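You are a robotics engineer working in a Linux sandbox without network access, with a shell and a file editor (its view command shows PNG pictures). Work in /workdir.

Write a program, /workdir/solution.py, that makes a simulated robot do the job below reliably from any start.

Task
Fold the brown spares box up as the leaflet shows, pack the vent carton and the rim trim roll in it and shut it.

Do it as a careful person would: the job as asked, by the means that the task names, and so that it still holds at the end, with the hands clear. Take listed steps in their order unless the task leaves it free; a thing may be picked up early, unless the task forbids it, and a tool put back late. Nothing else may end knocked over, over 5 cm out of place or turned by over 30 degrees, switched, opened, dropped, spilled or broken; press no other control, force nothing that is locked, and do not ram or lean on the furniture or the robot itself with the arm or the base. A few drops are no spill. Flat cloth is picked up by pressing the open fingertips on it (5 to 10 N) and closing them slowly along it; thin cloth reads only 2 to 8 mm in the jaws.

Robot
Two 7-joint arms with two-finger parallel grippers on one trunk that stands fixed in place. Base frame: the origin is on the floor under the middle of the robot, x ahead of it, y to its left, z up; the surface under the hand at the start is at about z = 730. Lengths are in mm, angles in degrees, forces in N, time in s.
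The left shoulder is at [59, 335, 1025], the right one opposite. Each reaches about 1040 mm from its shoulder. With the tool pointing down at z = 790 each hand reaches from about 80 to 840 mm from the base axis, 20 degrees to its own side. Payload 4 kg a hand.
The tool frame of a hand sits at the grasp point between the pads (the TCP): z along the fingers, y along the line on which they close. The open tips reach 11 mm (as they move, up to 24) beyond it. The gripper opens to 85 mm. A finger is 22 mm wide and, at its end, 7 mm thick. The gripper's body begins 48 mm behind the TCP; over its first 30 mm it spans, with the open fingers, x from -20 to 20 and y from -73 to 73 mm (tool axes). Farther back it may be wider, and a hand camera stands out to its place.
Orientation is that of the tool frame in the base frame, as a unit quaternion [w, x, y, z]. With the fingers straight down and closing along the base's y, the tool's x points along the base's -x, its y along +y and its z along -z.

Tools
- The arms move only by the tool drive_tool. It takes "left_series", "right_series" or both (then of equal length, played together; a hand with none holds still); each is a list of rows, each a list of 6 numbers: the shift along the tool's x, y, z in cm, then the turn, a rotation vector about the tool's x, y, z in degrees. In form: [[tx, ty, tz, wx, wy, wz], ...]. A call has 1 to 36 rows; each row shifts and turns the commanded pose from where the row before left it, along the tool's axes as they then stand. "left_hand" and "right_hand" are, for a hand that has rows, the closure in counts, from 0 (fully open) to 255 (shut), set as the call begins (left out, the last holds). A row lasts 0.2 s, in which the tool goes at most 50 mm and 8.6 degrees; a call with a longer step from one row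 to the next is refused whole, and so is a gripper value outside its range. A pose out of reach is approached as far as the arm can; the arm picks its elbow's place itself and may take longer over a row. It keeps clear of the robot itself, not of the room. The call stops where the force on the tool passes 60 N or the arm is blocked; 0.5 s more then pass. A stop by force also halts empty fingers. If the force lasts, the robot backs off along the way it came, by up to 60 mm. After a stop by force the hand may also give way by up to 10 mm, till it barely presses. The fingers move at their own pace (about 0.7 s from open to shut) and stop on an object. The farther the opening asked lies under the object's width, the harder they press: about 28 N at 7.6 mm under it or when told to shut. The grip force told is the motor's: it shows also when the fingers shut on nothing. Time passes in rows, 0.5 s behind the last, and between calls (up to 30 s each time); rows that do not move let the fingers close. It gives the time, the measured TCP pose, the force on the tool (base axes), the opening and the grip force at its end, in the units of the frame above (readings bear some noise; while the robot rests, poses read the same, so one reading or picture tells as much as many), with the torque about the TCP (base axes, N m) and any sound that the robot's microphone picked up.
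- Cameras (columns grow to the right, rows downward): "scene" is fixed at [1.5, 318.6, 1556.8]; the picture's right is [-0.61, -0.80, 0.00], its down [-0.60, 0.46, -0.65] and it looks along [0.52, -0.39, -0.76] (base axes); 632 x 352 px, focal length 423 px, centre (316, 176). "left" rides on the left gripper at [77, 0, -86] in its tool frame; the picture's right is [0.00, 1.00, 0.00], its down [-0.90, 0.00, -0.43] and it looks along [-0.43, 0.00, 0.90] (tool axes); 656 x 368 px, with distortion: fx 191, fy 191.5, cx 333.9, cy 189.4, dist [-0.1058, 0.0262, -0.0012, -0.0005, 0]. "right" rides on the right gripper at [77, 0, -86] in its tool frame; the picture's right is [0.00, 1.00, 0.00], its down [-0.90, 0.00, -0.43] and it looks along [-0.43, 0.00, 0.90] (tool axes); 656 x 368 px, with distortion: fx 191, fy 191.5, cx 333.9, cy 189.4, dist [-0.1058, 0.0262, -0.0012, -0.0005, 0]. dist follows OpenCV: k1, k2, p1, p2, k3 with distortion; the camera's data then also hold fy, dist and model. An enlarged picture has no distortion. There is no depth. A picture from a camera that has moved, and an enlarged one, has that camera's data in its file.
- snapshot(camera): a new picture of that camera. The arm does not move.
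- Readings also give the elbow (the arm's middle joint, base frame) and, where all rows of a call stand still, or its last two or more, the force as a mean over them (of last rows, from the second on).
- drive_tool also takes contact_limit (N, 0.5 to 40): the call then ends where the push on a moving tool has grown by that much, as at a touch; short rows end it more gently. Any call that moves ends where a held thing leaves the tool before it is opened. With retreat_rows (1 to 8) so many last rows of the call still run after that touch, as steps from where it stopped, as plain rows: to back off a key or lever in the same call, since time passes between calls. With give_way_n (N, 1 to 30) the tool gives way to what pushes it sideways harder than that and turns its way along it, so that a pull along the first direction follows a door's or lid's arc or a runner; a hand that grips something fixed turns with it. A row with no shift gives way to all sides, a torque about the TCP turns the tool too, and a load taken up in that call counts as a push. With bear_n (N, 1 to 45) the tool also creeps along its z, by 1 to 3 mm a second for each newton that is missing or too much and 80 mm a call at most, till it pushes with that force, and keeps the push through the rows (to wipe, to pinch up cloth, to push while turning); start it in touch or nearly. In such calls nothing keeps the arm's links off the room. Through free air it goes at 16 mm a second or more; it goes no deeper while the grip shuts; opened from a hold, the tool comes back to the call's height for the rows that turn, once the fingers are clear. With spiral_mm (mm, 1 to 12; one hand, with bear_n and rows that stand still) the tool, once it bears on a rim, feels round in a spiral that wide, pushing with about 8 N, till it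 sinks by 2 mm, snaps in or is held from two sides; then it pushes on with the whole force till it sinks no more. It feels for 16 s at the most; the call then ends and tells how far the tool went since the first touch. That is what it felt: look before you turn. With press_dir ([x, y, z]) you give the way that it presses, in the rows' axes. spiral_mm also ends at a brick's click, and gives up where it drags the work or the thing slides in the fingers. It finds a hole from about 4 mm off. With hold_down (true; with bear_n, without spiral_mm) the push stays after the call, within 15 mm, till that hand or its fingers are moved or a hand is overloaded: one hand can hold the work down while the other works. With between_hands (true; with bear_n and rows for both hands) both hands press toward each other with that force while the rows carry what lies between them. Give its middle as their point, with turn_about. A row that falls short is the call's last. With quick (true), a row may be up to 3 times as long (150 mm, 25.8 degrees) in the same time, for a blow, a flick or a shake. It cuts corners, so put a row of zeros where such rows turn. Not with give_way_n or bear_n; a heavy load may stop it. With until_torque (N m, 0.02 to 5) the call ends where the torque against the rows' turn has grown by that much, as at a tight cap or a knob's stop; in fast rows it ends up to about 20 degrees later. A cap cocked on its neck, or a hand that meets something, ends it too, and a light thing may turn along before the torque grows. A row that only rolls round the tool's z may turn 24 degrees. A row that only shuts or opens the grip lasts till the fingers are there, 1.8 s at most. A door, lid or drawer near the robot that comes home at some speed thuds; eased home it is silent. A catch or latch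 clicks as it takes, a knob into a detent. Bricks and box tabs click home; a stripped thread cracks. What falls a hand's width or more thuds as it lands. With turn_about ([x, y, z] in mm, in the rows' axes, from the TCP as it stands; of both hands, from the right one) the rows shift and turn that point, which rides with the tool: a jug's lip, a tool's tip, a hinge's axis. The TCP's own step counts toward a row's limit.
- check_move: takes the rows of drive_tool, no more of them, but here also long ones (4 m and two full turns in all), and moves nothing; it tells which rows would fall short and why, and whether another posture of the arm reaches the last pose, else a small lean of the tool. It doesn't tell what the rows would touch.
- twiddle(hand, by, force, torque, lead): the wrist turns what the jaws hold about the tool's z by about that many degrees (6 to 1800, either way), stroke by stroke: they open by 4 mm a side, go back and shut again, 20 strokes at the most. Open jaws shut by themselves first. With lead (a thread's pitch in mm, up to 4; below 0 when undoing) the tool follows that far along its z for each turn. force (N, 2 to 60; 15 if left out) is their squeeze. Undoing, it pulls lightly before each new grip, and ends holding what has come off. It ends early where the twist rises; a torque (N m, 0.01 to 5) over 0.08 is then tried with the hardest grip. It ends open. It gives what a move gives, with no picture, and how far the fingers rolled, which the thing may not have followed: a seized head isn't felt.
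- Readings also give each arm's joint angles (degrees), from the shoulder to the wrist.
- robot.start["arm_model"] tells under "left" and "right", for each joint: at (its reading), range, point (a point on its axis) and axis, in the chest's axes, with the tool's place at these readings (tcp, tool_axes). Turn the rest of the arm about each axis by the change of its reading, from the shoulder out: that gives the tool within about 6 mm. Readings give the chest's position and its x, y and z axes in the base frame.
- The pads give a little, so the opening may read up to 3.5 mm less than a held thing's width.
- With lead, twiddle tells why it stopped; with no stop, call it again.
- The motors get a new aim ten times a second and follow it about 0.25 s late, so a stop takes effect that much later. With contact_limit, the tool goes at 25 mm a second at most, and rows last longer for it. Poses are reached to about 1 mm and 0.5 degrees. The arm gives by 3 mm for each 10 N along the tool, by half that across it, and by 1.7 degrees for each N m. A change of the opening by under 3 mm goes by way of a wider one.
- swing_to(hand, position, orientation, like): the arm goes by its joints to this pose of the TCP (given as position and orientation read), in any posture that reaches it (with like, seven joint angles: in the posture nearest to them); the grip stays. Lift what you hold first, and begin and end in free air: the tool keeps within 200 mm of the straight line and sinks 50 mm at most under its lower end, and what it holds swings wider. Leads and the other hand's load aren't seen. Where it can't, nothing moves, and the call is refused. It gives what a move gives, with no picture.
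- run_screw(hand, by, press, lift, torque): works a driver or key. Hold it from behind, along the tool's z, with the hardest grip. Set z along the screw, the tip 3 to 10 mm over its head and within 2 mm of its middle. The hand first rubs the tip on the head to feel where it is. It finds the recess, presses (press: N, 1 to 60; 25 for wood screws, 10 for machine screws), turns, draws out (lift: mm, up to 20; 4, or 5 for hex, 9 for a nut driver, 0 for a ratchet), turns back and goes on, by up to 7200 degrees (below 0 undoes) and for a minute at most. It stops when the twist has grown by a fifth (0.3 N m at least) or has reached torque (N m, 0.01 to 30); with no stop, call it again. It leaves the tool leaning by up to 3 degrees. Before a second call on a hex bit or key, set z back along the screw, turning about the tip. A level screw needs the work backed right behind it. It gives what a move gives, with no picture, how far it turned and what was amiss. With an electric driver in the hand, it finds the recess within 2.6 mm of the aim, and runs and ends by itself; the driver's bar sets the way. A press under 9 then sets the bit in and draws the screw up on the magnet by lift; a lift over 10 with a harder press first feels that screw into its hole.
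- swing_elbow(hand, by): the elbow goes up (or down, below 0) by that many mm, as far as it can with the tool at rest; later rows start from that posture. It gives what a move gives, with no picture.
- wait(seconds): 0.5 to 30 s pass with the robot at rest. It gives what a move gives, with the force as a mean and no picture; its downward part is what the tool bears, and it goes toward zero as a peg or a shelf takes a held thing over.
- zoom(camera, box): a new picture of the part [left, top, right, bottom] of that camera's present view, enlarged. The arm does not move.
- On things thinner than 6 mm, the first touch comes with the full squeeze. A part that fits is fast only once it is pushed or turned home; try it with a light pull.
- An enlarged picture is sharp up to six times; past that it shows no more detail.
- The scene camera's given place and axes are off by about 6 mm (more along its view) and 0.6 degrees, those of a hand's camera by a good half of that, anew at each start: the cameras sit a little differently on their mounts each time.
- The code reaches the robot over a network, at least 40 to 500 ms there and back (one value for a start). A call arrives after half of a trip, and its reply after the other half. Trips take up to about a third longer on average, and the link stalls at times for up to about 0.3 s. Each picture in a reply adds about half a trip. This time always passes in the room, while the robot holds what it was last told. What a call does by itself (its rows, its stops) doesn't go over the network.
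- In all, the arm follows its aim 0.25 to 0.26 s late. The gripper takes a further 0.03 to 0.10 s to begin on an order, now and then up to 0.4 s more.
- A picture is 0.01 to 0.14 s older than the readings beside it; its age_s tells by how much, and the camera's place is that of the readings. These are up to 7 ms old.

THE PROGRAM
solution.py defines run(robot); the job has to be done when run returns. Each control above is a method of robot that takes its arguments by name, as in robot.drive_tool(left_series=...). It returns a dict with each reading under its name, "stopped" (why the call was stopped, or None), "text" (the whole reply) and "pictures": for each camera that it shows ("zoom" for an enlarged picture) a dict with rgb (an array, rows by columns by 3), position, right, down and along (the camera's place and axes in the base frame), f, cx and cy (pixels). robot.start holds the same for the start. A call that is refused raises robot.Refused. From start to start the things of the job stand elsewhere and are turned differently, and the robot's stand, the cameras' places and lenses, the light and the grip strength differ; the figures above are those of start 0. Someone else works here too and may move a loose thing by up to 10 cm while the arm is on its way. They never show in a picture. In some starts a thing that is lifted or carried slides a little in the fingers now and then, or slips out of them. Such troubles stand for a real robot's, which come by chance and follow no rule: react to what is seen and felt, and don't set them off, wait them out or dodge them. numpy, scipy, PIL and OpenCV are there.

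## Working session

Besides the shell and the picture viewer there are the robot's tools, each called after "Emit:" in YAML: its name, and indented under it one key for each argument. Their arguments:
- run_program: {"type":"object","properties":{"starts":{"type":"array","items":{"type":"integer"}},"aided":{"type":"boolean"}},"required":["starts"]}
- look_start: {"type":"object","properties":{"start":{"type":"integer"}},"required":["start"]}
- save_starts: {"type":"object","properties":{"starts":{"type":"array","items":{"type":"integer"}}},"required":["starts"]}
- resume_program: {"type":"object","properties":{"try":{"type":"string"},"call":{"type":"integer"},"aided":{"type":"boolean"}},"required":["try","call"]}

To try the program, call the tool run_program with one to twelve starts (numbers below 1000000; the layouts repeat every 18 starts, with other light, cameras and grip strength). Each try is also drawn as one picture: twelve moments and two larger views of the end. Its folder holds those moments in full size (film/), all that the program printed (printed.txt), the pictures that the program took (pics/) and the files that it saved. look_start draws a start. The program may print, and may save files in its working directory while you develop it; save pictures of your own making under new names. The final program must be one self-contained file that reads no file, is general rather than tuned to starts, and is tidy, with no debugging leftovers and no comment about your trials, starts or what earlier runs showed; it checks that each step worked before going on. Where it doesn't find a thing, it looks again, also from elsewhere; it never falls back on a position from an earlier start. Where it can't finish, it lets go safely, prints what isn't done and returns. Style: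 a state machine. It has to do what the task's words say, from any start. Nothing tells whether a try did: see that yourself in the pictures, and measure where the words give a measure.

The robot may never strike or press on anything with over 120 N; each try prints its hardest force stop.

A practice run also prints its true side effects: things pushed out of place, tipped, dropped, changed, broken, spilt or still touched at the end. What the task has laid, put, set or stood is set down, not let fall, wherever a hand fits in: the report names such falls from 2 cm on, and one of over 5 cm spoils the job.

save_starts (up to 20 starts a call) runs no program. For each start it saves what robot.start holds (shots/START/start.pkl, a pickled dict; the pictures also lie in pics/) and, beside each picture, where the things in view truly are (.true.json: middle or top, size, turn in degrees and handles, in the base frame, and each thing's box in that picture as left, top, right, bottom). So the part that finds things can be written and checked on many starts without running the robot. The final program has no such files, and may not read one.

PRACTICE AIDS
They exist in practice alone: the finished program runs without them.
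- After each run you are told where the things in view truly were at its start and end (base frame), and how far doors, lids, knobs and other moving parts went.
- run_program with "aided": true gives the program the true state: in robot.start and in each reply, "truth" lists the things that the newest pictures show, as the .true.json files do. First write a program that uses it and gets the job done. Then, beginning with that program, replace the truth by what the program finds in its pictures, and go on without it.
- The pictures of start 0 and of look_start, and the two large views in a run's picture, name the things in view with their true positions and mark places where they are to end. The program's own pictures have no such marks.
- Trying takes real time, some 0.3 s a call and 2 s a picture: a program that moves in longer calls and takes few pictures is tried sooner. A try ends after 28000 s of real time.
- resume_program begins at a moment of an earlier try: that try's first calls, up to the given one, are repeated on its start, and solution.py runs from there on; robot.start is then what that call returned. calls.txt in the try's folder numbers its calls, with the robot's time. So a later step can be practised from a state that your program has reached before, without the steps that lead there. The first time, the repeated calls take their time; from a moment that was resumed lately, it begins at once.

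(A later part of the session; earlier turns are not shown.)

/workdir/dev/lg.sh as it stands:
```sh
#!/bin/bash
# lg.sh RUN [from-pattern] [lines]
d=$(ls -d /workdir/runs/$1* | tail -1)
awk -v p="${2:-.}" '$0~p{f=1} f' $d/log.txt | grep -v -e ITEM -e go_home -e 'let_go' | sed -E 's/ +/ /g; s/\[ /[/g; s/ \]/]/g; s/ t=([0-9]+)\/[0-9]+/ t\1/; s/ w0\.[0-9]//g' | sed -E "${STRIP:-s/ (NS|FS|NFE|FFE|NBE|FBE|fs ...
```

```bash
cd /workdir; cat dev/src/f_job.py
```

```text
# ---------------------------------------------------------------------------------------------
# The job
# ---------------------------------------------------------------------------------------------

PAD = 11.0                  # half the width of a finger
ROLL_X = -20.0              # where the front wall is worked on
WALL_FACE = 82.0            # where a finger bears on its outer face
PADS = 6.5                  # half the thickness of the two shut fingers at their tips

# The shapes that the front wall rests in: from flat to half rolled, and rolled right over.
HALF_ROLLED = {"front wall": 51.0, "wall top": 55.0, "inner wall": 27.0}
ROLLED = {"front wall": 90.0, "wall top": 86.0, "inner wall": 94.0}
FRONT_SHAPES = [{name: share * angle for name, angle in HALF_ROLLED.items()}
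                for share in np.arange(0, 1.45, 0.1)] + [ROLLED]

# The shapes that the lid rests in: from shut to tucked in loosely, and open.
TUCKED_GAPE = 15
LID_SHAPES = ([{"back wall": 87.0, "lid": 93.0 - gape, "flap": 87.0} for gape in range(0, 15, 2)]
              + [{"back wall": wall, "lid": lid, "flap": 55.0} for wall, lid in ((83.0, 68.0), (70.0, 55.0))]
              + [{"back wall": wall, "lid": lid, "flap": 53.0} for lid in (45.0, 30.0, 15.0, 0.0) for wall in (52.0, 42.0)])


def lid_point(wall, lid, distance):
    """A point on the lid's outer face, so far from its hinge; both angles count from the table."""
    (c, s), (cl, sl) = cos_sin(wall), cos_sin(lid)
    return vec(0, BACK_HINGE - BACK_LENGTH * c - distance * cl - CARD / 2 * sl,
               CARD / 2 + BACK_LENGTH * s + distance * sl - CARD / 2 * cl)


def flap_point(gape, fold, distance):
    """A point on the flap's outer face, with the back wall upright and the lid so far from shut."""
    (c, s), (cf, sf) = cos_sin(gape), cos_sin(gape - fold)
    return vec(0, BACK_HINGE + LID_LENGTH * c + distance * cf - CARD / 2 * sf,
               CARD / 2 + BACK_LENGTH + LID_LENGTH * s + distance * sf + CARD / 2 * cf)


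class Job(Bench):
    """The state machine. Each step is a state; 'arrange' and 'recover' lead back to the step at hand."""

    TRIES = 5               # for each step
    ARRANGEMENTS = 10       # in all

    def __init__(self, robot):
        super().__init__(robot)
        self.steps = {
            "find the things": lambda: self.survey(self.setbacks["find the things"]),
            "feel the table": self.feel_table,
            "calibrate the cameras": self.calibrate,
            "fold the far side": partial(self.fold_side, "far"),
            "fold the near side": partial(self.fold_side, "near"),
            "fold the back ears": partial(self.fold_ears, "back"),
            "fold the front ears": partial(self.fold_ears, "front"),
            "roll the front wall": self.roll_front_wall,
            "fold the far wing": partial(self.fold_wing, "far"),
            "fold the near wing": partial(self.fold_wing, "near"),
            "fold the flap": self.fold_flap,
            "raise the back wall": self.raise_back_wall,
            "pack the vent carton": partial(self.pack, self.carton),
            "pack the rim trim roll": partial(self.pack, self.roll),
            "shut the lid": self.shut_lid}
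        self.to_do = list(self.steps)
        self.setbacks = Counter()
        self.pinned = None
        self.inner_wall_creased = False

    def run(self):
        state = self.to_do[0]
        while state != "end":
            try:
                state = self.enter(state)
            except Setback as setback:
                print(f"{state}: {setback}")
                state = self.after(state, setback)
        print("Not done: " + ", ".join(self.to_do) if self.to_do else "The box is packed and shut.")

    def enter(self, state):
        """Does the work of a state and names the next one."""
        if state in ("recover", "give up"):
            self.let_go()
            if state == "give up":
                return "end"
        elif state == "arrange":
            self.let_go()
            self.arrange(SHUTTING if self.to_do == ["shut the lid"] else FOLDING)
        else:
            self.steps[state]()
            self.to_do.remove(state)
            self.shapes = []
        return self.to_do[0] if self.to_do else "end"

    def after(self, state, setback):
        if state == "give up":
            return "end"
        misplaced = isinstance(setback, Misplaced)
        counter, limit = ("arrange", self.ARRANGEMENTS) if misplaced else (self.to_do[0], self.TRIES)
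        self.setbacks[counter] += 1
        if self.setbacks[counter] >= limit:
            return "give up"
        return "arrange" if misplaced else "recover"

    # --- holding the box down

    def pin(self, end, x, y, force, against=(0, 0), stance=None):
        """Presses the box on the table with one hand, braced against a push. Returns the other hand."""
        holder, worker = self.hand[end], self.hand[-end]
        spot = vec(x, y, CARD)
        self.rig.drive({holder: holder.path(spot + 70 * Z, stance=stance or PINNING[end]),
                        worker: worker.path((20, y - end * 230, 210), stance=UPRIGHT)})
        self.hold_down(holder, worker, spot, vec(*against, force))
        return worker

    def hold_down(self, holder, worker, spot, force):
        """Presses on that spot of the box, and has the worker look where the box then lies."""
        holder.sink(spot + 9 * Z)
        holder.move(spot + 3 * Z, spot - holder.bend(force), step=7)
        meant = self.rig.frame.world(spot)
        self.follow_box(self.views(worker))
        if np.linalg.norm(self.rig.frame.world(spot) - meant) > 8:
            raise Misplaced("the box has moved")
        if holder.force[2] < force[2] / 2:
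            raise Setback("the finger does not hold the box")
        self.pinned = holder, holder.tip, worker.aimed_tip

    def follow_pin(self):
        """Shifts the box frame by as much as the pinning finger has been pushed along."""
        holder, tip, waiting = self.pinned
        shift = self.rig.frame.axes @ (holder.tip - tip)
        self.box.state["x"] += shift[0]
        self.box.state["y"] += shift[1]
        self.rig.frame = self.box.frame

    def inspect(self, worker):
        worker.move(self.pinned[2])
        self.follow_box(self.views(worker))

    def unpin(self):
        holder = self.pinned[0]
        self.rig.drive({holder: holder.lift_off(90)}, step=20)

    # --- folding

    def set_against_edge(self, hand, edge, outward, push):
        """Puts the fingertips on the table and presses them against the edge of a flat panel.
        Tells how the arm gives there, and how far from where it was expected the edge was met."""
        hand.move(edge + 7 * outward + 70 * Z)
        hand.sink(edge + 7 * outward + 6 * Z)
        give = hand.compliance()
        down = give @ (4 * Z) + Z
        hand.move(edge + 7 * outward - down, edge - outward - down, edge - give @ (push * outward + 4 * Z), step=4)
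        if hand.force @ outward < push / 2.5:
            raise Setback("the finger slid over the panel's edge")
        return give, outward * np.clip((hand.tip - edge) @ outward + 0.7, -4, 4)

    def fold_panel(self, hand, name, hinge, outward, length, angle, press, dwell):
        """Folds a short panel up and over to that angle, and holds it there while the crease sets."""
        def at(angle, radius, up=0.0):
            c, s = cos_sin(angle)
            return hinge + (radius * c + PAD) * outward + (radius * s + up) * Z

        def load(angle, radial, across=3.0):
            c, s = cos_sin(angle)
            return give @ ((radial * c + across * s) * outward + (radial * s - across * c) * Z)

        def reached():
            x, z = (hand.tip - hinge) @ outward - PAD, hand.tip[2] - CARD / 2
            return np.degrees(np.arctan2(z, x))

        rest, radius = self.box.state[name], length - 7
        self.shapes = angles_of(name, 0, 115, 5)
        if rest < 15:
            # The flat panel is lifted by the friction on its edge; then the finger fits under it.
            give, miss = self.set_against_edge(hand, at(0, length), outward, 17)
            hand.move(*(at(a, length, -0.5) + miss - load(a, 16) for a in (10, 20, 30, 35)))
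            hand.move(at(25, length + 12), *(at(0, length + 10, up) for up in (8, 4, 1)))
            self.follow_pin()
        else:
            start = at(rest, length) * (1, 1, 0) + 12 * outward + max(1.0, rest / 4) * Z
            hand.move(start * (1, 1, 0) + 70 * Z)
            hand.sink(start)
            give = hand.compliance()
        sweep = [(0, at(0, length, 1) - load(0, 4, 0)), (5, at(5, length, -2) - load(5, 7, 0))]
        sweep += [(a, at(a, length, -5) - load(a, 6)) for a in (15, 25, 35, 45)]
        sweep += [(a, at(a, radius) - load(a, 0, 4)) for a in range(60, min(angle, 135) + 1, 15)]
        hand.move(*(point for a, point in sweep if a >= rest - 15), step=12)
        hand.move(at(angle, radius, 2) - give @ (press * Z + 2 * outward), step=5)
        for _ in range(3):
            if reached() > angle - 1.5:
                break
            hand.move(hand.aimed_tip + 1.2 * (at(angle, radius) - at(reached(), radius)), step=5)
        if dwell:
            self.rig.wait(dwell)
        hand.move(*(at(a, radius, 6) for a in np.arange(angle - 5, 89, -15)),
                  at(70, length + 5, 8), at(0, length - 10, 75))
        self.box.state[name] = 0.55 * angle
        self.loose_hinges.add(name)
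        self.inspect(hand)
        return self.box.state[name]

    def fold_to(self, hand, name, hinge, outward, length, least, folds):
        """Folds the panel, harder each time, until it stays at the least angle."""
        for fold in folds:
            if self.box.state[name] >= least or self.fold_panel(hand, name, hinge, outward, length, *fold) >= least:
                return self.unpin()
        raise Setback(f"the {name} does not stay up")

    def fold_side(self, where):
        sign = SIDES[where]
        self.check_place()
        hand = self.pin(FRONT, -62 * sign, 20, 38, against=(-8 * sign, 0))
        self.fold_to(hand, f"{where} side", vec(sign * SIDE_HINGE, -15, 0), sign * X, SIDE_LENGTH, 77,
                     [(142, 10, 18), (148, 14, 20), (155, 16, 20)])

    def fold_ears(self, which):
        end = FRONT if which == "front" else REAR
        self.check_place()
        hand = self.pin(-end, 0, -42 * end, 28)
        for where, sign in SIDES.items():
            def at(angle, height=14.0):
                c, s = cos_sin(angle)
                off = CARD / 2 + max(PAD * abs(c) + PADS * abs(s), 7.5 * abs(c) + 12.7 * abs(s))
                return vec(sign * (SIDE_HINGE - 36 * s + off * c), end * (EAR_HINGE + 36 * c + off * s), height)

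            name = f"{where} {which} ear"
            self.shapes = angles_of(name, -30, 90, 15)
            for _ in range(2):
                hand.move(at(-55, 90))
                hand.sink(at(-55), limit=8)
                hand.move(*(at(a) for a in (*range(-40, 156, 15), 170, 170)))
                hand.move(*(at(a) for a in range(155, 59, -15)), at(60, 90))
                self.box.state[name] = 88.0
                self.inspect(hand)
                if self.box.state[name] > 50:
                    break
            else:
                raise Setback(f"the {name} does not stay in")
        self.unpin()

    def roll_front_wall(self):
        """Raises the front wall, rolls its inner wall over the ears and locks its tabs in the floor."""
        self.check_place()
        hand = self.pin(REAR, ROLL_X, -45, 30, against=(0, -3), stance=LOCKING)
        self.shapes = FRONT_SHAPES
        if self.box.state["front wall"] < 80:
            if self.inner_wall_creased:
                self.straddle_front_wall(hand)
            else:
                self.raise_front_wall(hand)
            self.pinch_front_wall(hand)
        self.lock_front_wall(hand)

    def raise_front_wall(self, hand):
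        """Swings the wall up and brings its inner wall over until that is level."""
        def at(angle, radius, up=0.0, hinge=FRONT_HINGE):
            c, s = cos_sin(angle)
            return vec(ROLL_X, hinge + radius * c + PADS, radius * s + up)

        def load(angle, radial, across):
            c, s = cos_sin(angle)
            return give @ vec(0, radial * c + across * s, radial * s - across * c)

        if self.box.state["front wall"] < 15:
            # The flat inner wall is lifted by the friction on its edge; then it stays off the table.
            give, miss = self.set_against_edge(hand, at(0, FRONT_LENGTH), Y, 14)
            hand.move(*(at(a, 47, -0.5, 129) + miss - load(a, 15, 2) for a in range(10, 51, 10)))
            hand.move(at(35, 62, 0, 129), *(at(0, FRONT_LENGTH + 14, up) for up in (12, 6, 3)))
            self.follow_pin()
        else:
            hand.move(at(0, FRONT_LENGTH + 12, 70))
            hand.sink(at(0, FRONT_LENGTH + 12, 3))
            give, miss = hand.compliance(), 0 * Y
        miss = np.minimum(miss, 0)
        hand.move(at(0, FRONT_LENGTH + 1, 1) + miss, step=6)
        self.box.state.update(HALF_ROLLED)
        hand.move(*(at(a, FRONT_LENGTH - 0.2 * a, -min(a / 3, 5)) + miss * (1 - a / 90)
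                    - load(a, max(7 - a / 10, 1), 1.5) for a in np.arange(6, 91, 3.5)))
        hand.move(*(vec(ROLL_X, 83.5 - 31 * c, 48 + 31 * s) for c, s in map(cos_sin, range(75, 14, -5))))
        if hand.force[2] < 1.2:
            raise Setback("the front wall slipped from under the finger")
        hand.move((ROLL_X, 57, 55))
        hand.move(*[(ROLL_X, 66.5, 54)] * 3, grip=45)

    def straddle_front_wall(self, hand):
        """Brings up a wall that has sprung back half way: one finger outside it, one on its inner wall."""
        def pose(y, z, lean):
            c, s = cos_sin(lean)
            return hand.pose((ROLL_X, y - 21.5 * c - 2.5 * s, z + 21.5 * s - 2.5 * c), Stance(180, lean, 90))

        outside = FRONT_HINGE + 45 * cos_sin(self.box.state["front wall"])[0] + 6
        self.rig.drive({hand: [pose(outside + 25, 80, 30)]}, {hand: 42})
        self.rig.drive({hand: [pose(outside, 40, 30), pose(outside - 4, 28, 30), pose(WALL_FACE + 6, 33, 30),
                               pose(WALL_FACE + 1, 34, 30), pose(WALL_FACE + 1, 38, 15),
                               pose(WALL_FACE + 2, 40, 0)]}, step=4)

    def pinch_front_wall(self, hand):
        """Takes the inner wall down with one fingertip, and then shuts the hand on both walls.
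        An open finger curls if it has to slide, so the tip follows the inner wall's arc until that hangs
        steeply. Only then does it slide down to the floor, where the pad bears on the wall's edge."""
        hand.move(*((ROLL_X, y, z) for y, z in ((66.5, 43), (67.5, 32), (71.5, 24)) if z < hand.tip[2]), step=4)
        self.inner_wall_creased = True
        hand.slide((ROLL_X, 68, 19), 29)
        hand.slide((ROLL_X, 68.5, 6), 29)
        for _ in range(3):
            for opening, height in ((33, -1), (27, 2), (20, 3.5), (12, 4.5), (SHUT, 5), (SHUT, 8), (SHUT, 11)):
                hand.slide((ROLL_X, 83.5 - max(opening, 10) / 2, height), opening)
                if 7 < hand.opening < 12:
                    return
        raise Setback("the inner wall did not come down")

    def lock_front_wall(self, hand):
        """While one hand keeps the wall pinched, the other presses on its top until the tabs click home."""
        presser = self.hand[REAR]
        top = vec(72, 78, WALL_HEIGHT + 2)
        self.rig.drive({presser: presser.lift_off(85) + presser.path(top + 35 * Z)}, step=20)
        if hand.holding:
            top[1] = hand.tip[1] - 1
        presser.sink(top + 9 * Z)
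        presser.move(top - presser.bend(vec(0, -8 * hand.holding, 38)), step=4)
        if hand.holding:
            hand.grip(5)
            hand.grip(34)
        self.rig.drive({presser: presser.lift_off(100), hand: hand.lift_off(100)}, step=20)
        self.box.state.update(ROLLED, **{f"{where} side": 89.0 for where in SIDES})
        self.loose_hinges -= {f"{where} side" for where in SIDES}
        self.go_home()
        self.follow_box(self.views())
        if self.box.state["front wall"] < 80 or "click" not in self.rig.sounds:
            raise Setback("the front wall is not locked")

    def fold_wing(self, where):
        sign = SIDES[where]
        self.check_place()
        hand = self.pin(FRONT, -62 * sign, -205, 38, against=(-8 * sign, 0))
        self.fold_to(hand, f"{where} wing", vec(sign * WING_HINGE, -235, 0), sign * X, WING_LENGTH, 91,
                     [(168, 5, 3), (170, 5, 5), (174, 6, 10)])

    def fold_flap(self):
        """The flap is only creased: its spring against the front wall is what keeps the lid shut."""
        self.check_place()
        hand = self.pin(FRONT, 0, -160, 38, against=(0, 8))
        hand.move(hand.aimed_tip, stance=LENGTHWISE)
        self.fold_to(hand, "flap", vec(0, FLAP_HINGE, 0), -Y, FLAP_LENGTH, 40, [(98, 0, 0), (102, 0, 0)])

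    def raise_back_wall(self):
        self.check_place()
        hand = self.pin(FRONT, 0, -45, 25, stance=REACHING_IN)
        self.shapes = angles_of("back wall", 0, 60, 3)
        if self.box.state["back wall"] < 30:
            self.swing_lid_up(hand)
            self.box.state["back wall"] = 42.0
            self.loose_hinges |= {"back wall", "lid"}
            self.follow_box(self.views(hand))
        self.unpin()
        if self.box.state["back wall"] < 30:
            raise Setback("the back wall does not stay up")

    def swing_lid_up(self, hand):
        """Takes the lid by its flap and swings it up until the back wall has stood upright."""
        def pose(angle):
            stance = Stance(180, 0.35 * angle, 90)
            (c, s), (cl, sl) = cos_sin(angle), cos_sin(stance.lean)
            tip = lid_point(min(90, 0.9 * angle), angle, LID_LENGTH + 0.5)
            return hand.pose(tip + 14.5 * vec(0, sl, cl) + CARD / 2 * vec(0, s, c), stance)

        rest = self.box.state["back wall"]
        corner = lid_point(rest, rest, LID_LENGTH)
        hand.move(corner + (0, -10, 80), grip=50)
        hand.sink(corner + (0, -8, 14))
        hand.move(*[corner + (0, 1, 16)] * 3, grip=SHUT)
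        if not 1.5 < hand.opening < 8:
            raise Setback("the flap is not between the fingers")
        self.rig.drive({hand: [pose(angle) for angle in range(5, 101, 5) if angle > rest]})
        self.rig.wait(5)
        self.rig.drive({hand: [pose(angle) for angle in range(90, 49, -10)]})
        hand.grip(40)
        hand.move(hand.aimed_tip + 50 * vec(0, *cos_sin(70)))
        hand.move((20, -290, 240), stance=UPRIGHT)

    # --- packing and shutting

    def pack(self, item):
        self.look_round()
        if not self.in_box(item) or self.hand_room(item.frame.origin, self.grasp_heading(item), item) > 5:
            self.pick_up(item)
            self.put_in_box(item)
        views = self.views(self.rig.left)
        self.follow_box(views)
        if not self.locate_item(item, views, 128) or not self.in_box(item):
            raise Setback(f"the {item.name} is not in the box")
        self.loose_items.remove(item)
        for other in (self.carton, self.roll):
            if other not in self.loose_items and self.locate_item(other, views, 128) and not self.in_box(other):
                self.loose_items.append(other)
                self.to_do.insert(1, f"pack the {other.name}")

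    def put_in_box(self, item):
        """Carries the item over a wall, round the lid if that is in the way, and sets it on the floor."""
        frame, route, clearance = self.box.frame, [], WALL_HEIGHT + 12
        if frame.local(item.frame.origin)[1] < BACK_HINGE:
            route = [frame.world((152, y, 0)) for y in (-300, -60)]
            clearance = max(clearance, self.box.edges()[0][:, 2].max() - self.height - 92)
        for _ in range(4):
            frame, spot = self.box.frame, self.packing_place(item)
            self.carry(item, route + [spot], clearance, frame.yaw)
            self.follow_box(self.views())
            self.rig.frame, route = Frame(0, 0, self.height), []
            if np.linalg.norm(self.box.frame.origin - frame.origin) < 8 and self.set_down(item, spot, frame.yaw):
                return
        raise Setback(f"the {item.name} does not go into the box")

    def packing_place(self, item):
        """A spot on the box's floor that leaves room for the wings, the flap and the other item."""
        frame = self.box.frame
        wanted = vec(-34 if item is self.carton else 46, -2, CARD)
        spots = np.array([(x, y, CARD) for x in range(-46, 47, 4) for y in range(-26, 23, 4)], float)
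        places = frame.world(spots)
        room = np.minimum(self.item_room(places, frame.yaw, item), self.hand_room(places, 180 + frame.yaw, item))
        return places[np.argmax(np.minimum(room, 10) - np.linalg.norm(spots - wanted, axis=1) / 30)]

    def in_box(self, item):
        return np.all(np.abs(self.box.frame.local(item.edges()[0])[:, :2]) < (SIDE_HINGE, FRONT_HINGE))

    def shut_lid(self):
        self.shapes = LID_SHAPES
        self.go_home()
        self.follow_box(self.views())
        if self.gape() > TUCKED_GAPE:
            self.tuck_flap()
            self.go_home()
            self.follow_box(self.views())
        if self.gape() > TUCKED_GAPE:
            raise Setback("the flap did not stay in")
        hand, other = self.hand[REAR], self.hand[FRONT]
        self.rig.drive({hand: hand.path((0, 45, 110)), other: other.path((20, 260, 230))})
        hand.move((0, 45, WALL_HEIGHT - 3), touch=12, step=5)
        hand.move(*[hand.aimed_tip] * 5, (0, 45, 150), step=10)
        # A gape shows best from low down at the side.
        self.rig.drive({hand: hand.path((-80, -110, 150)), other: other.path((-80, 130, 150))})
        self.box.state.update(LID_SHAPES[0])
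        self.follow_box(self.views())
        if self.gape() > 5:
            raise Setback("the lid does not stay shut")
        self.go_home()

    def gape(self):
        return 180 - self.box.state["back wall"] - self.box.state["lid"]

    def tuck_flap(self):
        """With the box held by its front wall, brings the lid over and steers its flap in behind that wall."""
        def on_flap(gape, fold):
            # The pull on the flap draws the back wall out a little.
            return flap_point(gape, fold, 22) + beyond - (2 + gape / 7.5) * Y

        holder, hand = self.hand[FRONT], self.hand[REAR]
        self.place = self.choose_place(SHUTTING)
        if np.linalg.norm(self.place.origin - self.box.frame.origin) > 18 or abs(self.box.state["yaw"]) > 10:
            raise Misplaced("the box is hard to reach")
        top = vec(-18, 75, WALL_HEIGHT + 11)
        self.rig.drive({holder: holder.path(top + (0, 40, 110), top + 40 * Z, stance=ANCHORING),
                        hand: hand.path((20, -200, 260))})
        self.hold_down(holder, hand, top, 30 * Z)
        hand.move((10, -290, 240), (10, -290, 120), stance=LENGTHWISE)
        hand.move(*(lid_point(0.9 * a, a, 154.7) + (10, -PAD, -18) for a in range(45, 86, 10)),
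                  *(lid_point(min(90, 0.9 * a), a, 135) + (10, -PAD, 0) for a in range(95, 136, 10)), step=15)
        hand.move(*(lid_point(90, a, 135) + (10, -PAD, 0) for a in (145, 149)), stance=TUCKING, step=8)
        beyond, fold = vec(18, PAD, 1), min(self.box.state["flap"], 60)
        corner = flap_point(31, fold, 0)
        hand.move(corner + (18, -PAD, 2), corner + beyond + Z, flap_point(31, fold, 20) + beyond, step=6)
        give = hand.compliance()
        hand.move(*(on_flap(gape, fold) - give @ vec(0, (fold - 50) / 8, 1.5)
                    for gape, fold in ((30, 65), (29, 75), (28, 88), (26, 96), (22, 101))), step=3)
        lag = hand.aimed_tip - hand.tip
        hand.move(*(on_flap(gape, fold) + lag for gape, fold in ((22, 101), (17, 102), (13, 101), (8.5, 98))), step=3)
        # The finger leaves the flap sideways, or it would draw the lid up again.
        clear = vec(18, hand.tip[1] + 14, WALL_HEIGHT + 2)
        hand.move(clear, clear, step=3)
        hand.move(clear + (0, 4, 60), step=10)
        holder.move(holder.tip + 4 * Z, holder.tip + (0, 60, 20), step=10)
        self.rig.drive({holder: holder.path(holder.aimed_tip + (0, 40, 120)), hand: hand.path((20, 0, 230))})
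        self.box.state.update(LID_SHAPES[4])


def run(robot):
    Job(robot).run()
```

```bash
cd /workdir; cat dev/shim.py; W=230 dev/lg.sh 053_start41 carry 30
```

```text
# ======================= development shim (not part of the final program) =======================
import time as _time, pickle as _pickle
np.set_printoptions(precision=1,suppress=True,linewidth=200)
_T0=_time.time(); _LOG=open('log.txt','w')
def log(*a):
    _LOG.write(' '.join(str(x) for x in a)+'\n'); _LOG.flush()
_SH={'right side':'NS','left side':'FS','right front ear':'NFE','left front ear':'FFE','right back ear':'NBE','left back ear':'FBE','front wall':'FW','wall top':'WT','inner wall':'IW','back wall':'BW','lid':'LID','right lid wing':'NW','left lid wing':'FWg','lid flap':'FL'}
class Spy:
    def __init__(s,robot):
        s.r=robot; s.start=robot.start; s.Refused=robot.Refused; s.n=0; s.truth={}; s.fresh=set(); s.t=0; s.note(robot.start); s.rig=None
    def note(s,r):
        s.t=r.get('time_s',s.t)
        if r.get('truth'):
            s.fresh=set()
            for t in r['truth']: s.truth[t['name']]=t; s.fresh.add(t['name'])
    def angles(s):
        return ' '.join(f"{v}={s.truth['brown spares box '+k]['now']:.0f}{'' if 'brown spares box '+k in s.fresh else '?'}" for k,v in _SH.items() if 'brown spares box '+k in s.truth and abs(s.truth['brown spares box '+k]['now'])>0.5)
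    def box(s):
        b=s.truth.get('brown spares box')
        return f"box {b['centre']} {b['yaw']} {b['tilt']}" if b else ''
    def __getattr__(s,name):
        def f(**kw):
            r=getattr(s.r,name)(**kw); s.n+=1; s.note(r)
            for l in r['text'].split('\n'):
                if 'left_position' in r and not l.startswith(('time_s','left_','right_','chest','stops so')) and 'joints allow' not in l and l.strip(): log('   TEXT',l[:250])
            return r
        return f
def _state(job):
    s=job.box.state
    return f"est ({s['x']:.1f},{s['y']:.1f},{s['z']:.1f}) {s['yaw']:.1f} "+' '.join(f"{''.join(w[0] for w in k.split())}={v:.0f}" for k,v in s.items() if k not in('x','y','z','yaw','handed') and abs(v)>.5)
def _save(job,spy,tag):
    d=dict(mounts={h.side:m for h,m in job.mounts.items()},box=job.box.state,carton=job.carton.state,roll=job.roll.state,loose=[i.colour for i in job.loose_items],hinges=job.loose_hinges,height=job.height,table=job.table.__dict__ if job.table else None,place=job.place.__dict__ if job.place else None,to_do=job.to_do,model={k:_START[0][k] for k in('arm_model','chest axes','chest position')},sounds=job.rig.sounds,shapes=job.shapes,creased=job.inner_wall_creased)
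    _pickle.dump(d,open(f'state_{spy.n}.pkl','wb'))
_START=[]; _RESUME=None; _STOP=None; _VERBOSE=True
def _dev(robot):
    spy=Spy(robot)
    if _RESUME:
        import zlib,base64; d=_pickle.loads(zlib.decompress(base64.b64decode(_RESUME)))
        spy.start=dict(spy.wait(seconds=0.5),**d['model'])
    _START.append(spy.start); job=Job(spy); rig=job.rig
    if _RESUME:
        for h in rig.hands: job.mounts[h][:]=d['mounts'][h.side]
        job.box.state=d['box']; job.carton.state=d['carton']; job.roll.state=d['roll']; job.loose_items=[i for i in job.loose_items if i.colour in d['loose']]
        job.loose_hinges=d['hinges']; job.height=d['height']; job.table=TableMap.__new__(TableMap); job.table.__dict__.update(d['table']); job.place=Frame(0,0,0); job.place.__dict__.update(d['place'])
        job.to_do=[t for t in d['to_do'] if t in job.steps]; job.hand=dict(zip((FRONT,REAR),rig.hands[::job.box.state['handed']])); rig.frame=job.box.frame; rig.sounds=d['sounds']; job.shapes=d.get('shapes',[]); job.inner_wall_creased=d.get('creased',False)
        job.let_go(); job.setbacks[job.to_do[0]]=globals().get('_RETRY',0)
    def head(): return f"[{spy.n}] t={spy.t:.0f}/{_time.time()-_T0:.0f}"
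    enter=job.enter
    def enter2(state):
        log('==',head(),state,'|',spy.angles(),spy.box(),'|',_state(job))
        if state in job.steps and job.table: _save(job,spy,state)
        if state==_STOP: return 'end'
        try: return enter(state)
        except Setback as e: log('!! SETBACK',head(),type(e).__name__,e); raise
    job.enter=enter2
    drive=rig.drive
    def drive2(paths,grips=None,step=40,touch=None):
        import sys; f=sys._getframe(1)
        while f.f_code.co_name in('move','sink','grip','slide'): f=f.f_back
        try: return drive(paths,grips,step,touch)
        finally: log('  ',head(),f.f_code.co_name,*(f"{h.side[0]} {h.tip} e{(h.measured()-h.aim)[:3]@rig.frame.axes} F{h.force} w{h.opening}" for h in paths),spy.angles())
    rig.drive=drive2
    g=globals(); loc=g['locate']; ft=g['fit']; last=[0]
    def fit2(*a,**k): last[0]=ft(*a,**k); return last[0]
    g['fit']=fit2
    fb=job.follow_box
    def fb2(views):
        try: return fb(views)
        finally: log('  ',head(),f'LOOK q={last[0]:.2f}',_state(job),'|',spy.box(),spy.angles() if job.shapes else '')
    job.follow_box=fb2
    li=job.locate_item
    def li2(item,*a,**k):
        r=li(item,*a,**k); t=spy.truth.get('vent carton' if item is job.carton else 'rim trim roll',{})
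        log('  ',head(),'ITEM',item.colour,r,f'q={last[0]:.2f}',item.frame.origin,round(item.state['yaw']),t.get('centre'),t.get('yaw'),t.get('tilt')); return r
    job.locate_item=li2
    cp=job.choose_place
    def cp2(*a):
        r=cp(*a); log('   PLACE',r.origin,r.handed); return r
    job.choose_place=cp2
    try: job.run()
    except Exception:
        import traceback; log(traceback.format_exc()); raise
    log('== END',head(),job.to_do,spy.angles(),spy.box(),'|',_state(job))
run=_dev
 [49] t86 carry l [407.2 73.7 36.7] e[0.7 1.7 0.7] F[0.5 0.2 -1.3] w47.6 
 [50] t89 carry l [600. 159.4 37.] e[-0. -0.6 1.] F[0.3 -0.9 -1.2] w47.6 
 TEXT stopped in row 1 (left hand): the force on the tool changed by as much as was asked; the commanded pose now lies on the row's line, as far along as the tool got
 [51] t92 set_down l [602.6 158.2 3.] e[0. 0. 0.] F[-0.3 0.6 0.3] w47.6 
 [52] t93 set_down l [602.6 158.2 3.1] e[-0. 0. 0.1] F[-0.2 0.2 -0.4] w62.2 
 [53] t95 set_down l [597.8 162.3 71.5] e[-2.2 2.3 -0.5] F[0.1 -0.2 0.4] w62.2 
 [54] t96 set_down l [597.4 163.3 227.1] e[-2.6 3.3 -2.9] F[0.6 -0.2 -0.3] w62.2 
 [59] t102 LOOK q=0.96 est (420.6,-214.8,729.8) 14.3 | box [422.0, -215.0, 731.0] -166.0 0 
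 [60] t106 pick_up r [422.9 -496.6 261.] e[2.3 -1.8 1.] F[0.5 0.5 -0.2] 
 [61] t108 hover_over l [271.7 50.8 220.5] e[1.9 -1.3 0.5] F[0.3 -1.1 -0.3] w85.1 
 [63] t110 hover_over l [268.7 50.8 61.1] e[-0.2 -1. 1.1] F[0.4 -0.5 1.3] w85.1 
 [65] t112 pick_up l [269. 51.1 47.8] e[0.1 -0.7 0.8] F[0.1 0.3 0.3] w85.1 
 [66] t114 pick_up l [269.2 52. 1.7] e[0.3 0.2 -0.3] F[0.9 0.1 -0.4] w85.1 
 [67] t116 pick_up l [269.5 52.4 2.2] e[0.5 0.6 0.2] F[0.4 0. 1.5] w55.9 
 [68] t117 carry l [268.8 52.3 34.] e[-0.2 0.5 -2.] F[0.2 0.2 -0.5] w55.9 
 [69] t121 carry l [589.9 161.6 33.6] e[-0.1 1.6 -2.4] F[-0.5 -0.4 -1.] w55.9 
 TEXT stopped in row 1 (left hand): the force on the tool changed by as much as was asked; the commanded pose now lies on the row's line, as far along as the tool got
 [70] t122 set_down l [590.1 162.1 30.2] e[0. 0. 0.] F[0.3 0.4 1.6] w55.9 
!! SETBACK [70] t122 Setback the rim trim roll met something on its way down
== [70] t122 recover | box [422.0, -215.0, 731.0] -166.0 0 | est (420.6,-214.8,729.8) 14.3 
 TEXT stopped in row 3 (left hand): the force on the tool changed by as much as was asked; the commanded pose now lies on the row's line, as far along as the tool got
== [77] t138 fold the far side | box [422.0, -215.0, 731.0] -166.0 0 | est (420.6,-214.8,729.8) 14.3 
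 [82] t143 LOOK q=0.96 est (420.7,-214.7,729.8) 14.3 | box [422.0, -215.0, 731.0] -166.0 0 
!! SETBACK [82] t143 Misplaced the things are not where the work needs them
== [82] t143 arrange | box [422.0, -215.0, 731.0] -166.0 0 | est (420.7,-214.7,729.8) 14.3 
 [91] t151 LOOK q=0.96 est (420.7,-214.7,729.8) 14.3 | box [422.0, -215.0, 731.0] -166.0 0 
 PLACE [370. 70. 729.8] 1
 [92] t156 pick_up r [421.9 -492.6 264.] e[1.2 2.1 4.] F[0. 0.5 -0.5] 
 [93] t158 hover_over l [268.7 50.4 218.9] e[-1.3 0.5 -1.1] F[-0.8 -0.1 0.] w85.4 
 [95] t160 hover_over l [269.8 49.7 60.5] e[0.6 0.7 0.5] F[0.6 0.3 -0.3] w85.4 
```

```bash
cd /workdir; grep -n ITEM runs/053_start41/log.txt | head -14 | cut -c1-170; echo; W=200 dev/lg.sh 053_start53 carry 16; echo; grep -n -e ITEM -e SETBACK -e 'set_down' -e 'carry' -e PLACE runs/053_start26/log.txt | sed -E 's/ +/ /g' | cut -c1-170 | sed -n 1,60p
```

```text
3:   [5] t=20/27 ITEM blue 0.8881987577639752 q=0.89 [404.6  67.7 730. ] 79 [407.0, 72.0, 744.0] 81.0 0
4:   [5] t=20/27 ITEM black 0.9324324324324325 q=0.93 [267.5  47.9 730. ] 0 [270.0, 51.0, 740.0] 158.0 0
25:   [31] t=60/85 ITEM blue 0.8910256410256411 q=0.89 [406.1  71.9 729.8] 82 [407.0, 72.0, 744.0] 81.0 0
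26:   [31] t=60/85 ITEM black 0.974025974025974 q=0.97 [269.9  52.2 729.8] 0 [270.0, 51.0, 740.0] 158.0 0
35:   [40] t=68/96 ITEM blue 0.9230769230769231 q=0.92 [406.1  71.8 729.8] 82 [407.0, 72.0, 744.0] 81.0 0
36:   [40] t=68/96 ITEM black 0.9078947368421053 q=0.91 [269.9  52.3 729.8] 0 [270.0, 51.0, 740.0] 158.0 0
40:   [43] t=77/105 ITEM blue 0.759493670886076 q=0.76 [406.1  71.4 729.8] 83 [407.0, 72.0, 744.0] 81.0 0
42:   [45] t=79/109 ITEM blue 0.7948717948717948 q=0.79 [406.5  72.  729.8] 82 [407.0, 72.0, 744.0] 81.0 0
55:   [59] t=102/137 ITEM blue 1.0 q=1.00 [600.8 157.1 729.8] 0 [602.0, 158.0, 744.0] -1.0 0
56:   [59] t=102/137 ITEM black 0.935064935064935 q=0.94 [269.8  52.1 729.8] 0 [270.0, 51.0, 740.0] 158.0 0
59:   [62] t=108/144 ITEM black 1.0 q=1.00 [268.9  51.8 729.8] 0 [270.0, 51.0, 740.0] 158.0 0
61:   [64] t=110/147 ITEM black 0.9714285714285714 q=0.97 [268.9  51.8 729.8] 0 [270.0, 51.0, 740.0] 158.0 0
82:   [82] t=143/187 ITEM blue 1.0 q=1.00 [601.3 157.2 729.8] 0 [602.0, 158.0, 744.0] -1.0 0
83:   [82] t=143/187 ITEM black 0.974025974025974 q=0.97 [270.   50.  729.8] 0 [270.0, 48.0, 740.0] 158.0 0

 [49] t72 carry l [409.1 189.2 36.3] e[-0.5 0.5 0.3] F[0.1 -0.8 -0.8] w46.8 
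 [50] t76 carry l [761.6 190.1 35.7] e[1.6 0.1 -0.5] F[0.2 0. -1.6] w46.8 
 TEXT stopped in row 1 (left hand): the force on the tool changed by as much as was asked; the commanded pose now lies on the row's line, as far along as the tool got
 [51] t78 set_down l [761. 188.6 3.1] e[0. 0. 0.] F[-0.5 -0.2 1.9] w46.8 
 [52] t80 set_down l [761. 189. 1.4] e[0. 0.4 -1.7] F[-0.3 0.4 0.] w61.7 
 [53] t81 set_down l [758.8 191.4 72.6] e[-1.2 1.4 0.3] F[-0.4 -0.5 -1.3] w61.7 
 [54] t82 set_down l [758.4 192.5 234.4] e[-1.6 2.5 2.8] F[0.2 -0.3 0.4] w61.7 
 [59] t87 LOOK q=0.94 est (553.0,-139.3,729.8) -31.6 | box [554.0, -139.0, 731.0] -32.0 0 
 [60] t90 pick_up r [553.5 -416.9 259.2] e[0.6 2.4 -0.8] F[0. -0.6 -0.2] 
 [61] t91 hover_over l [419.9 39.6 218.7] e[0.4 1.5 -1.3] F[0. -0.7 0.] w85.3 
 [63] t93 hover_over l [417.3 33.4 60.9] e[-0.5 -2.8 0.9] F[-0.9 -1.1 -0.1] w85.3 
 [65] t94 pick_up l [418.3 35.7 48.8] e[0.5 -0.9 1.8] F[0.3 -1. -0.1] w85.3 
 [66] t96 pick_up l [417.4 36.8 0.5] e[-0.4 0.2 -1.5] F[0. 0.3 0.3] w85.3 
 [67] t98 pick_up l [417.5 36.3 1.3] e[-0.3 -0.3 -0.7] F[0. -0.9 0.7] w56.0 
 [68] t99 carry l [417.5 36.4 35.3] e[-0.3 -0.2 -0.7] F[0.1 -0.6 -0.8] w56.0 
 [69] t102 carry l [750.2 190.2 33.6] e[0.2 0.2 -2.4] F[1. -0.3 -1.4] w56.0 

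3: [5] t=5/12 ITEM blue 0.9873417721518988 q=0.99 [293.8 117.3 730. ] 57 [295.0, 118.0, 744.0] -123.0 0
4: [5] t=5/12 ITEM black 0.9 q=0.90 [556. 104.7 730. ] 0 [556.0, 107.0, 740.0] 48.0 0
5: PLACE [ 430. -190. 730.] 1
25: [31] t=44/75 ITEM blue 1.0 q=1.00 [294.9 118.8 729.8] 57 [295.0, 118.0, 744.0] -123.0 0
26: [31] t=44/75 ITEM black 1.0 q=1.00 [556.6 107. 729.8] 0 [556.0, 107.0, 740.0] 48.0 0
27:!! SETBACK [31] t=44/75 Misplaced the things are not where the work needs them
35: [40] t=51/85 ITEM blue 1.0 q=1.00 [295. 118.6 729.8] 57 [295.0, 118.0, 744.0] -123.0 0
36: [40] t=51/85 ITEM black 0.9714285714285714 q=0.97 [556.7 107.4 729.8] 0 [556.0, 107.0, 740.0] 48.0 0
37: PLACE [ 430. -190. 729.8] 1
49: [57] t=72/129 ITEM blue 1.0 q=1.00 [295. 118.6 729.8] 57 [295.0, 118.0, 744.0] -123.0 0
50: [57] t=72/129 ITEM black 0.9565217391304348 q=0.96 [556.5 106.7 729.8] 0 [556.0, 107.0, 740.0] 48.0 0
53: [61] t=74/133 ITEM blue 1.0 q=1.00 [294.9 118.5 729.8] 57 [295.0, 118.0, 744.0] -123.0 0
54: [61] t=74/133 ITEM black 0.9855072463768116 q=0.99 [556.6 106.8 729.8] 0 [556.0, 107.0, 740.0] 48.0 0
74: [83] t=127/212 ITEM blue 0.990909090909091 q=0.99 [295. 118.6 729.8] 57 [295.0, 118.0, 744.0] -123.0 0
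75: [83] t=127/212 ITEM black 1.0 q=1.00 [556.7 107. 729.8] 0 [556.0, 107.0, 740.0] 48.0 0
95: [105] t=181/304 ITEM blue 1.0 q=1.00 [294.9 118.5 729.8] 57 [295.0, 118.0, 744.0] -123.0 0
96: [105] t=181/304 ITEM black 1.0 q=1.00 [556.7 106.8 729.8] 0 [556.0, 107.0, 740.0] 48.0 0
117: [127] t=224/379 ITEM blue 0.990990990990991 q=0.99 [294.7 118.7 729.8] 57 [295.0, 118.0, 744.0] -123.0 0
118: [127] t=224/379 ITEM black 0.9855072463768116 q=0.99 [556.4 107.2 729.8] 0 [556.0, 107.0, 740.0] 48.0 0
145: [155] t=283/474 ITEM blue 1.0 q=1.00 [295. 118.7 729.8] 57 [295.0, 118.0, 744.0] -123.0 0
146: [155] t=283/474 ITEM black 1.0 q=1.00 [556.7 107. 729.8] 0 [556.0, 107.0, 740.0] 48.0 0
147:!! SETBACK [155] t=283/474 Misplaced the things are not where the work needs them
155: [164] t=289/483 ITEM blue 1.0 q=1.00 [294.8 118.7 729.8] 57 [295.0, 118.0, 744.0] -123.0 0
156: [164] t=289/483 ITEM black 0.9857142857142858 q=0.99 [556.4 107.3 729.8] 0 [556.0, 107.0, 740.0] 48.0 0
157: PLACE [390. 60. 729.8] 1
160: [167] t=294/489 ITEM blue 1.0 q=1.00 [295.9 117.2 729.8] 57 [295.0, 118.0, 744.0] -123.0 0
162: [169] t=296/491 ITEM blue 1.0 q=1.00 [295.1 117.6 729.8] 57 [295.0, 118.0, 744.0] -123.0 0
166: [173] t=302/497 carry l [294.6 117.7 34.9] e[-0.5 0.1 -1.1] F[-0.4 -1.1 -0.7] w47.1 NS=83 FS=81? NFE=86 FFE=87 NBE=85? FBE=86
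167: [174] t=305/501 carry l [610.5 121.5 37.3] e[0.5 1.5 1.3] F[ 0. 0.3 -0.2] w47.1 NS=83? FS=81? NFE=86 FFE=87 NBE=85? FBE=86
169: [175] t=307/504 set_down l [609.5 120.3 21.3] e[0. 0. 0.] F[ 0.6 -0.5 -1.1] w47.1 NS=83? FS=81? NFE=86 FFE=87 NBE=85? FBE=86
170:!! SETBACK [175] t=307/504 Setback the vent carton met something on its way down
183: [187] t=325/534 ITEM blue 0.9940476190476191 q=0.99 [296.2 119.2 729.8] 180 [295.0, 118.0, 744.0] -180.0 0
184: [187] t=325/534 ITEM black 0.9722222222222222 q=0.97 [555.9 107.6 729.8] 0 [556.0, 107.0, 740.0] 48.0 0
185:!! SETBACK [187] t=325/534 Misplaced the things are not where the work needs them
193: [196] t=332/544 ITEM blue 0.9880239520958084 q=0.99 [296. 119.3 729.8] 180 [295.0, 118.0, 744.0] -180.0 0
194: [196] t=332/544 ITEM black 1.0 q=1.00 [555.8 107.5 729.8] 0 [556.0, 107.0, 740.0] 48.0 0
195: PLACE [390. 60. 729.8] 1
198: [199] t=337/549 ITEM blue 0.7948717948717948 q=0.79 [295.6 117.5 729.8] 180 [295.0, 118.0, 744.0] -180.0 0
200: [201] t=339/552 ITEM blue 0.8974358974358975 q=0.90 [295.6 118. 729.8] 180 [295.0, 118.0, 744.0] -180.0 0
204: [205] t=345/559 carry l [295.9 118.7 36.4] e[0.3 0.7 0.4] F[0.4 0.6 0.3] w47.2 NS=83 FS=81? NFE=86 FFE=87 NBE=85? FBE=86
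205: [206] t=349/566 carry l [611.4 120.5 36.2] e[1.4 0.5 0.2] F[1.3 0.5 0. ] w47.2 NS=83? FS=81? NFE=86 FFE=87 NBE=85? FBE=86
207: [207] t=351/568 set_down l [611.8 119.6 21.7] e[0. 0. 0.] F[ 0. -0.4 0.6] w47.2 NS=83? FS=81? NFE=86 FFE=87 NBE=85? FBE=86
208:!! SETBACK [207] t=351/568 Setback the vent carton met something on its way down
221: [219] t=370/599 ITEM blue 0.9695121951219512 q=0.97 [297.9 120.7 729.8] 180 [298.0, 120.0, 744.0] 180.0 0
222: [219] t=370/599 ITEM black 1.0 q=1.00 [555.6 107.3 729.8] 0 [556.0, 107.0, 740.0] 48.0 0
223:!! SETBACK [219] t=370/599 Misplaced the things are not where the work needs them
231: [228] t=377/608 ITEM blue 0.9693251533742331 q=0.97 [298. 120.7 729.8] 180 [298.0, 120.0, 744.0] 180.0 0
232: [228] t=377/608 ITEM black 0.9861111111111112 q=0.99 [555.6 107.4 729.8] 0 [556.0, 107.0, 740.0] 48.0 0
233: PLACE [390. 60. 729.8] 1
236: [231] t=382/614 ITEM blue 0.7948717948717948 q=0.79 [298.2 118.7 729.8] 178 [298.0, 120.0, 744.0] 180.0 0
238: [233] t=384/617 ITEM blue 0.9615384615384616 q=0.96 [297.9 119.8 729.8] 180 [298.0, 120.0, 744.0] 180.0 0
242: [237] t=389/624 carry l [296.5 119.2 36.5] e[-1.4 -0.6 0.5] F[ 0.7 0.6 -1.1] w48.3 NS=83 FS=81? NFE=86 FFE=87 NBE=85? FBE=86
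243: [238] t=393/629 carry l [609.3 122.4 35.3] e[-0.7 2.4 -0.7] F[-0.4 0. -1.1] w47.4 NS=83? FS=81? NFE=86 FFE=87 NBE=85? FBE=86
245: [239] t=394/631 set_down l [609.6 121.4 21. ] e[0. 0. 0.] F[ 0.1 -0.3 0.7] w47.4 NS=83? FS=81? NFE=86 FFE=87 NBE=85? FBE=86
246:!! SETBACK [239] t=394/631 Setback the vent carton met something on its way down
259: [251] t=414/660 ITEM blue 0.9877300613496932 q=0.99 [298.7 117.4 729.8] 181 [298.0, 116.0, 744.0] -179.0 0
260: [251] t=414/660 ITEM black 1.0 q=1.00 [556.1 107.5 729.8] 0 [556.0, 107.0, 740.0] 48.0 0
261:!! SETBACK [251] t=414/660 Misplaced the things are not where the work needs them
269: [260] t=421/671 ITEM blue 0.9938650306748467 q=0.99 [298.5 117.3 729.8] 182 [298.0, 116.0, 744.0] -179.0 0
270: [260] t=421/671 ITEM black 1.0 q=1.00 [556.3 107.6 729.8] 0 [556.0, 107.0, 740.0] 48.0 0
```

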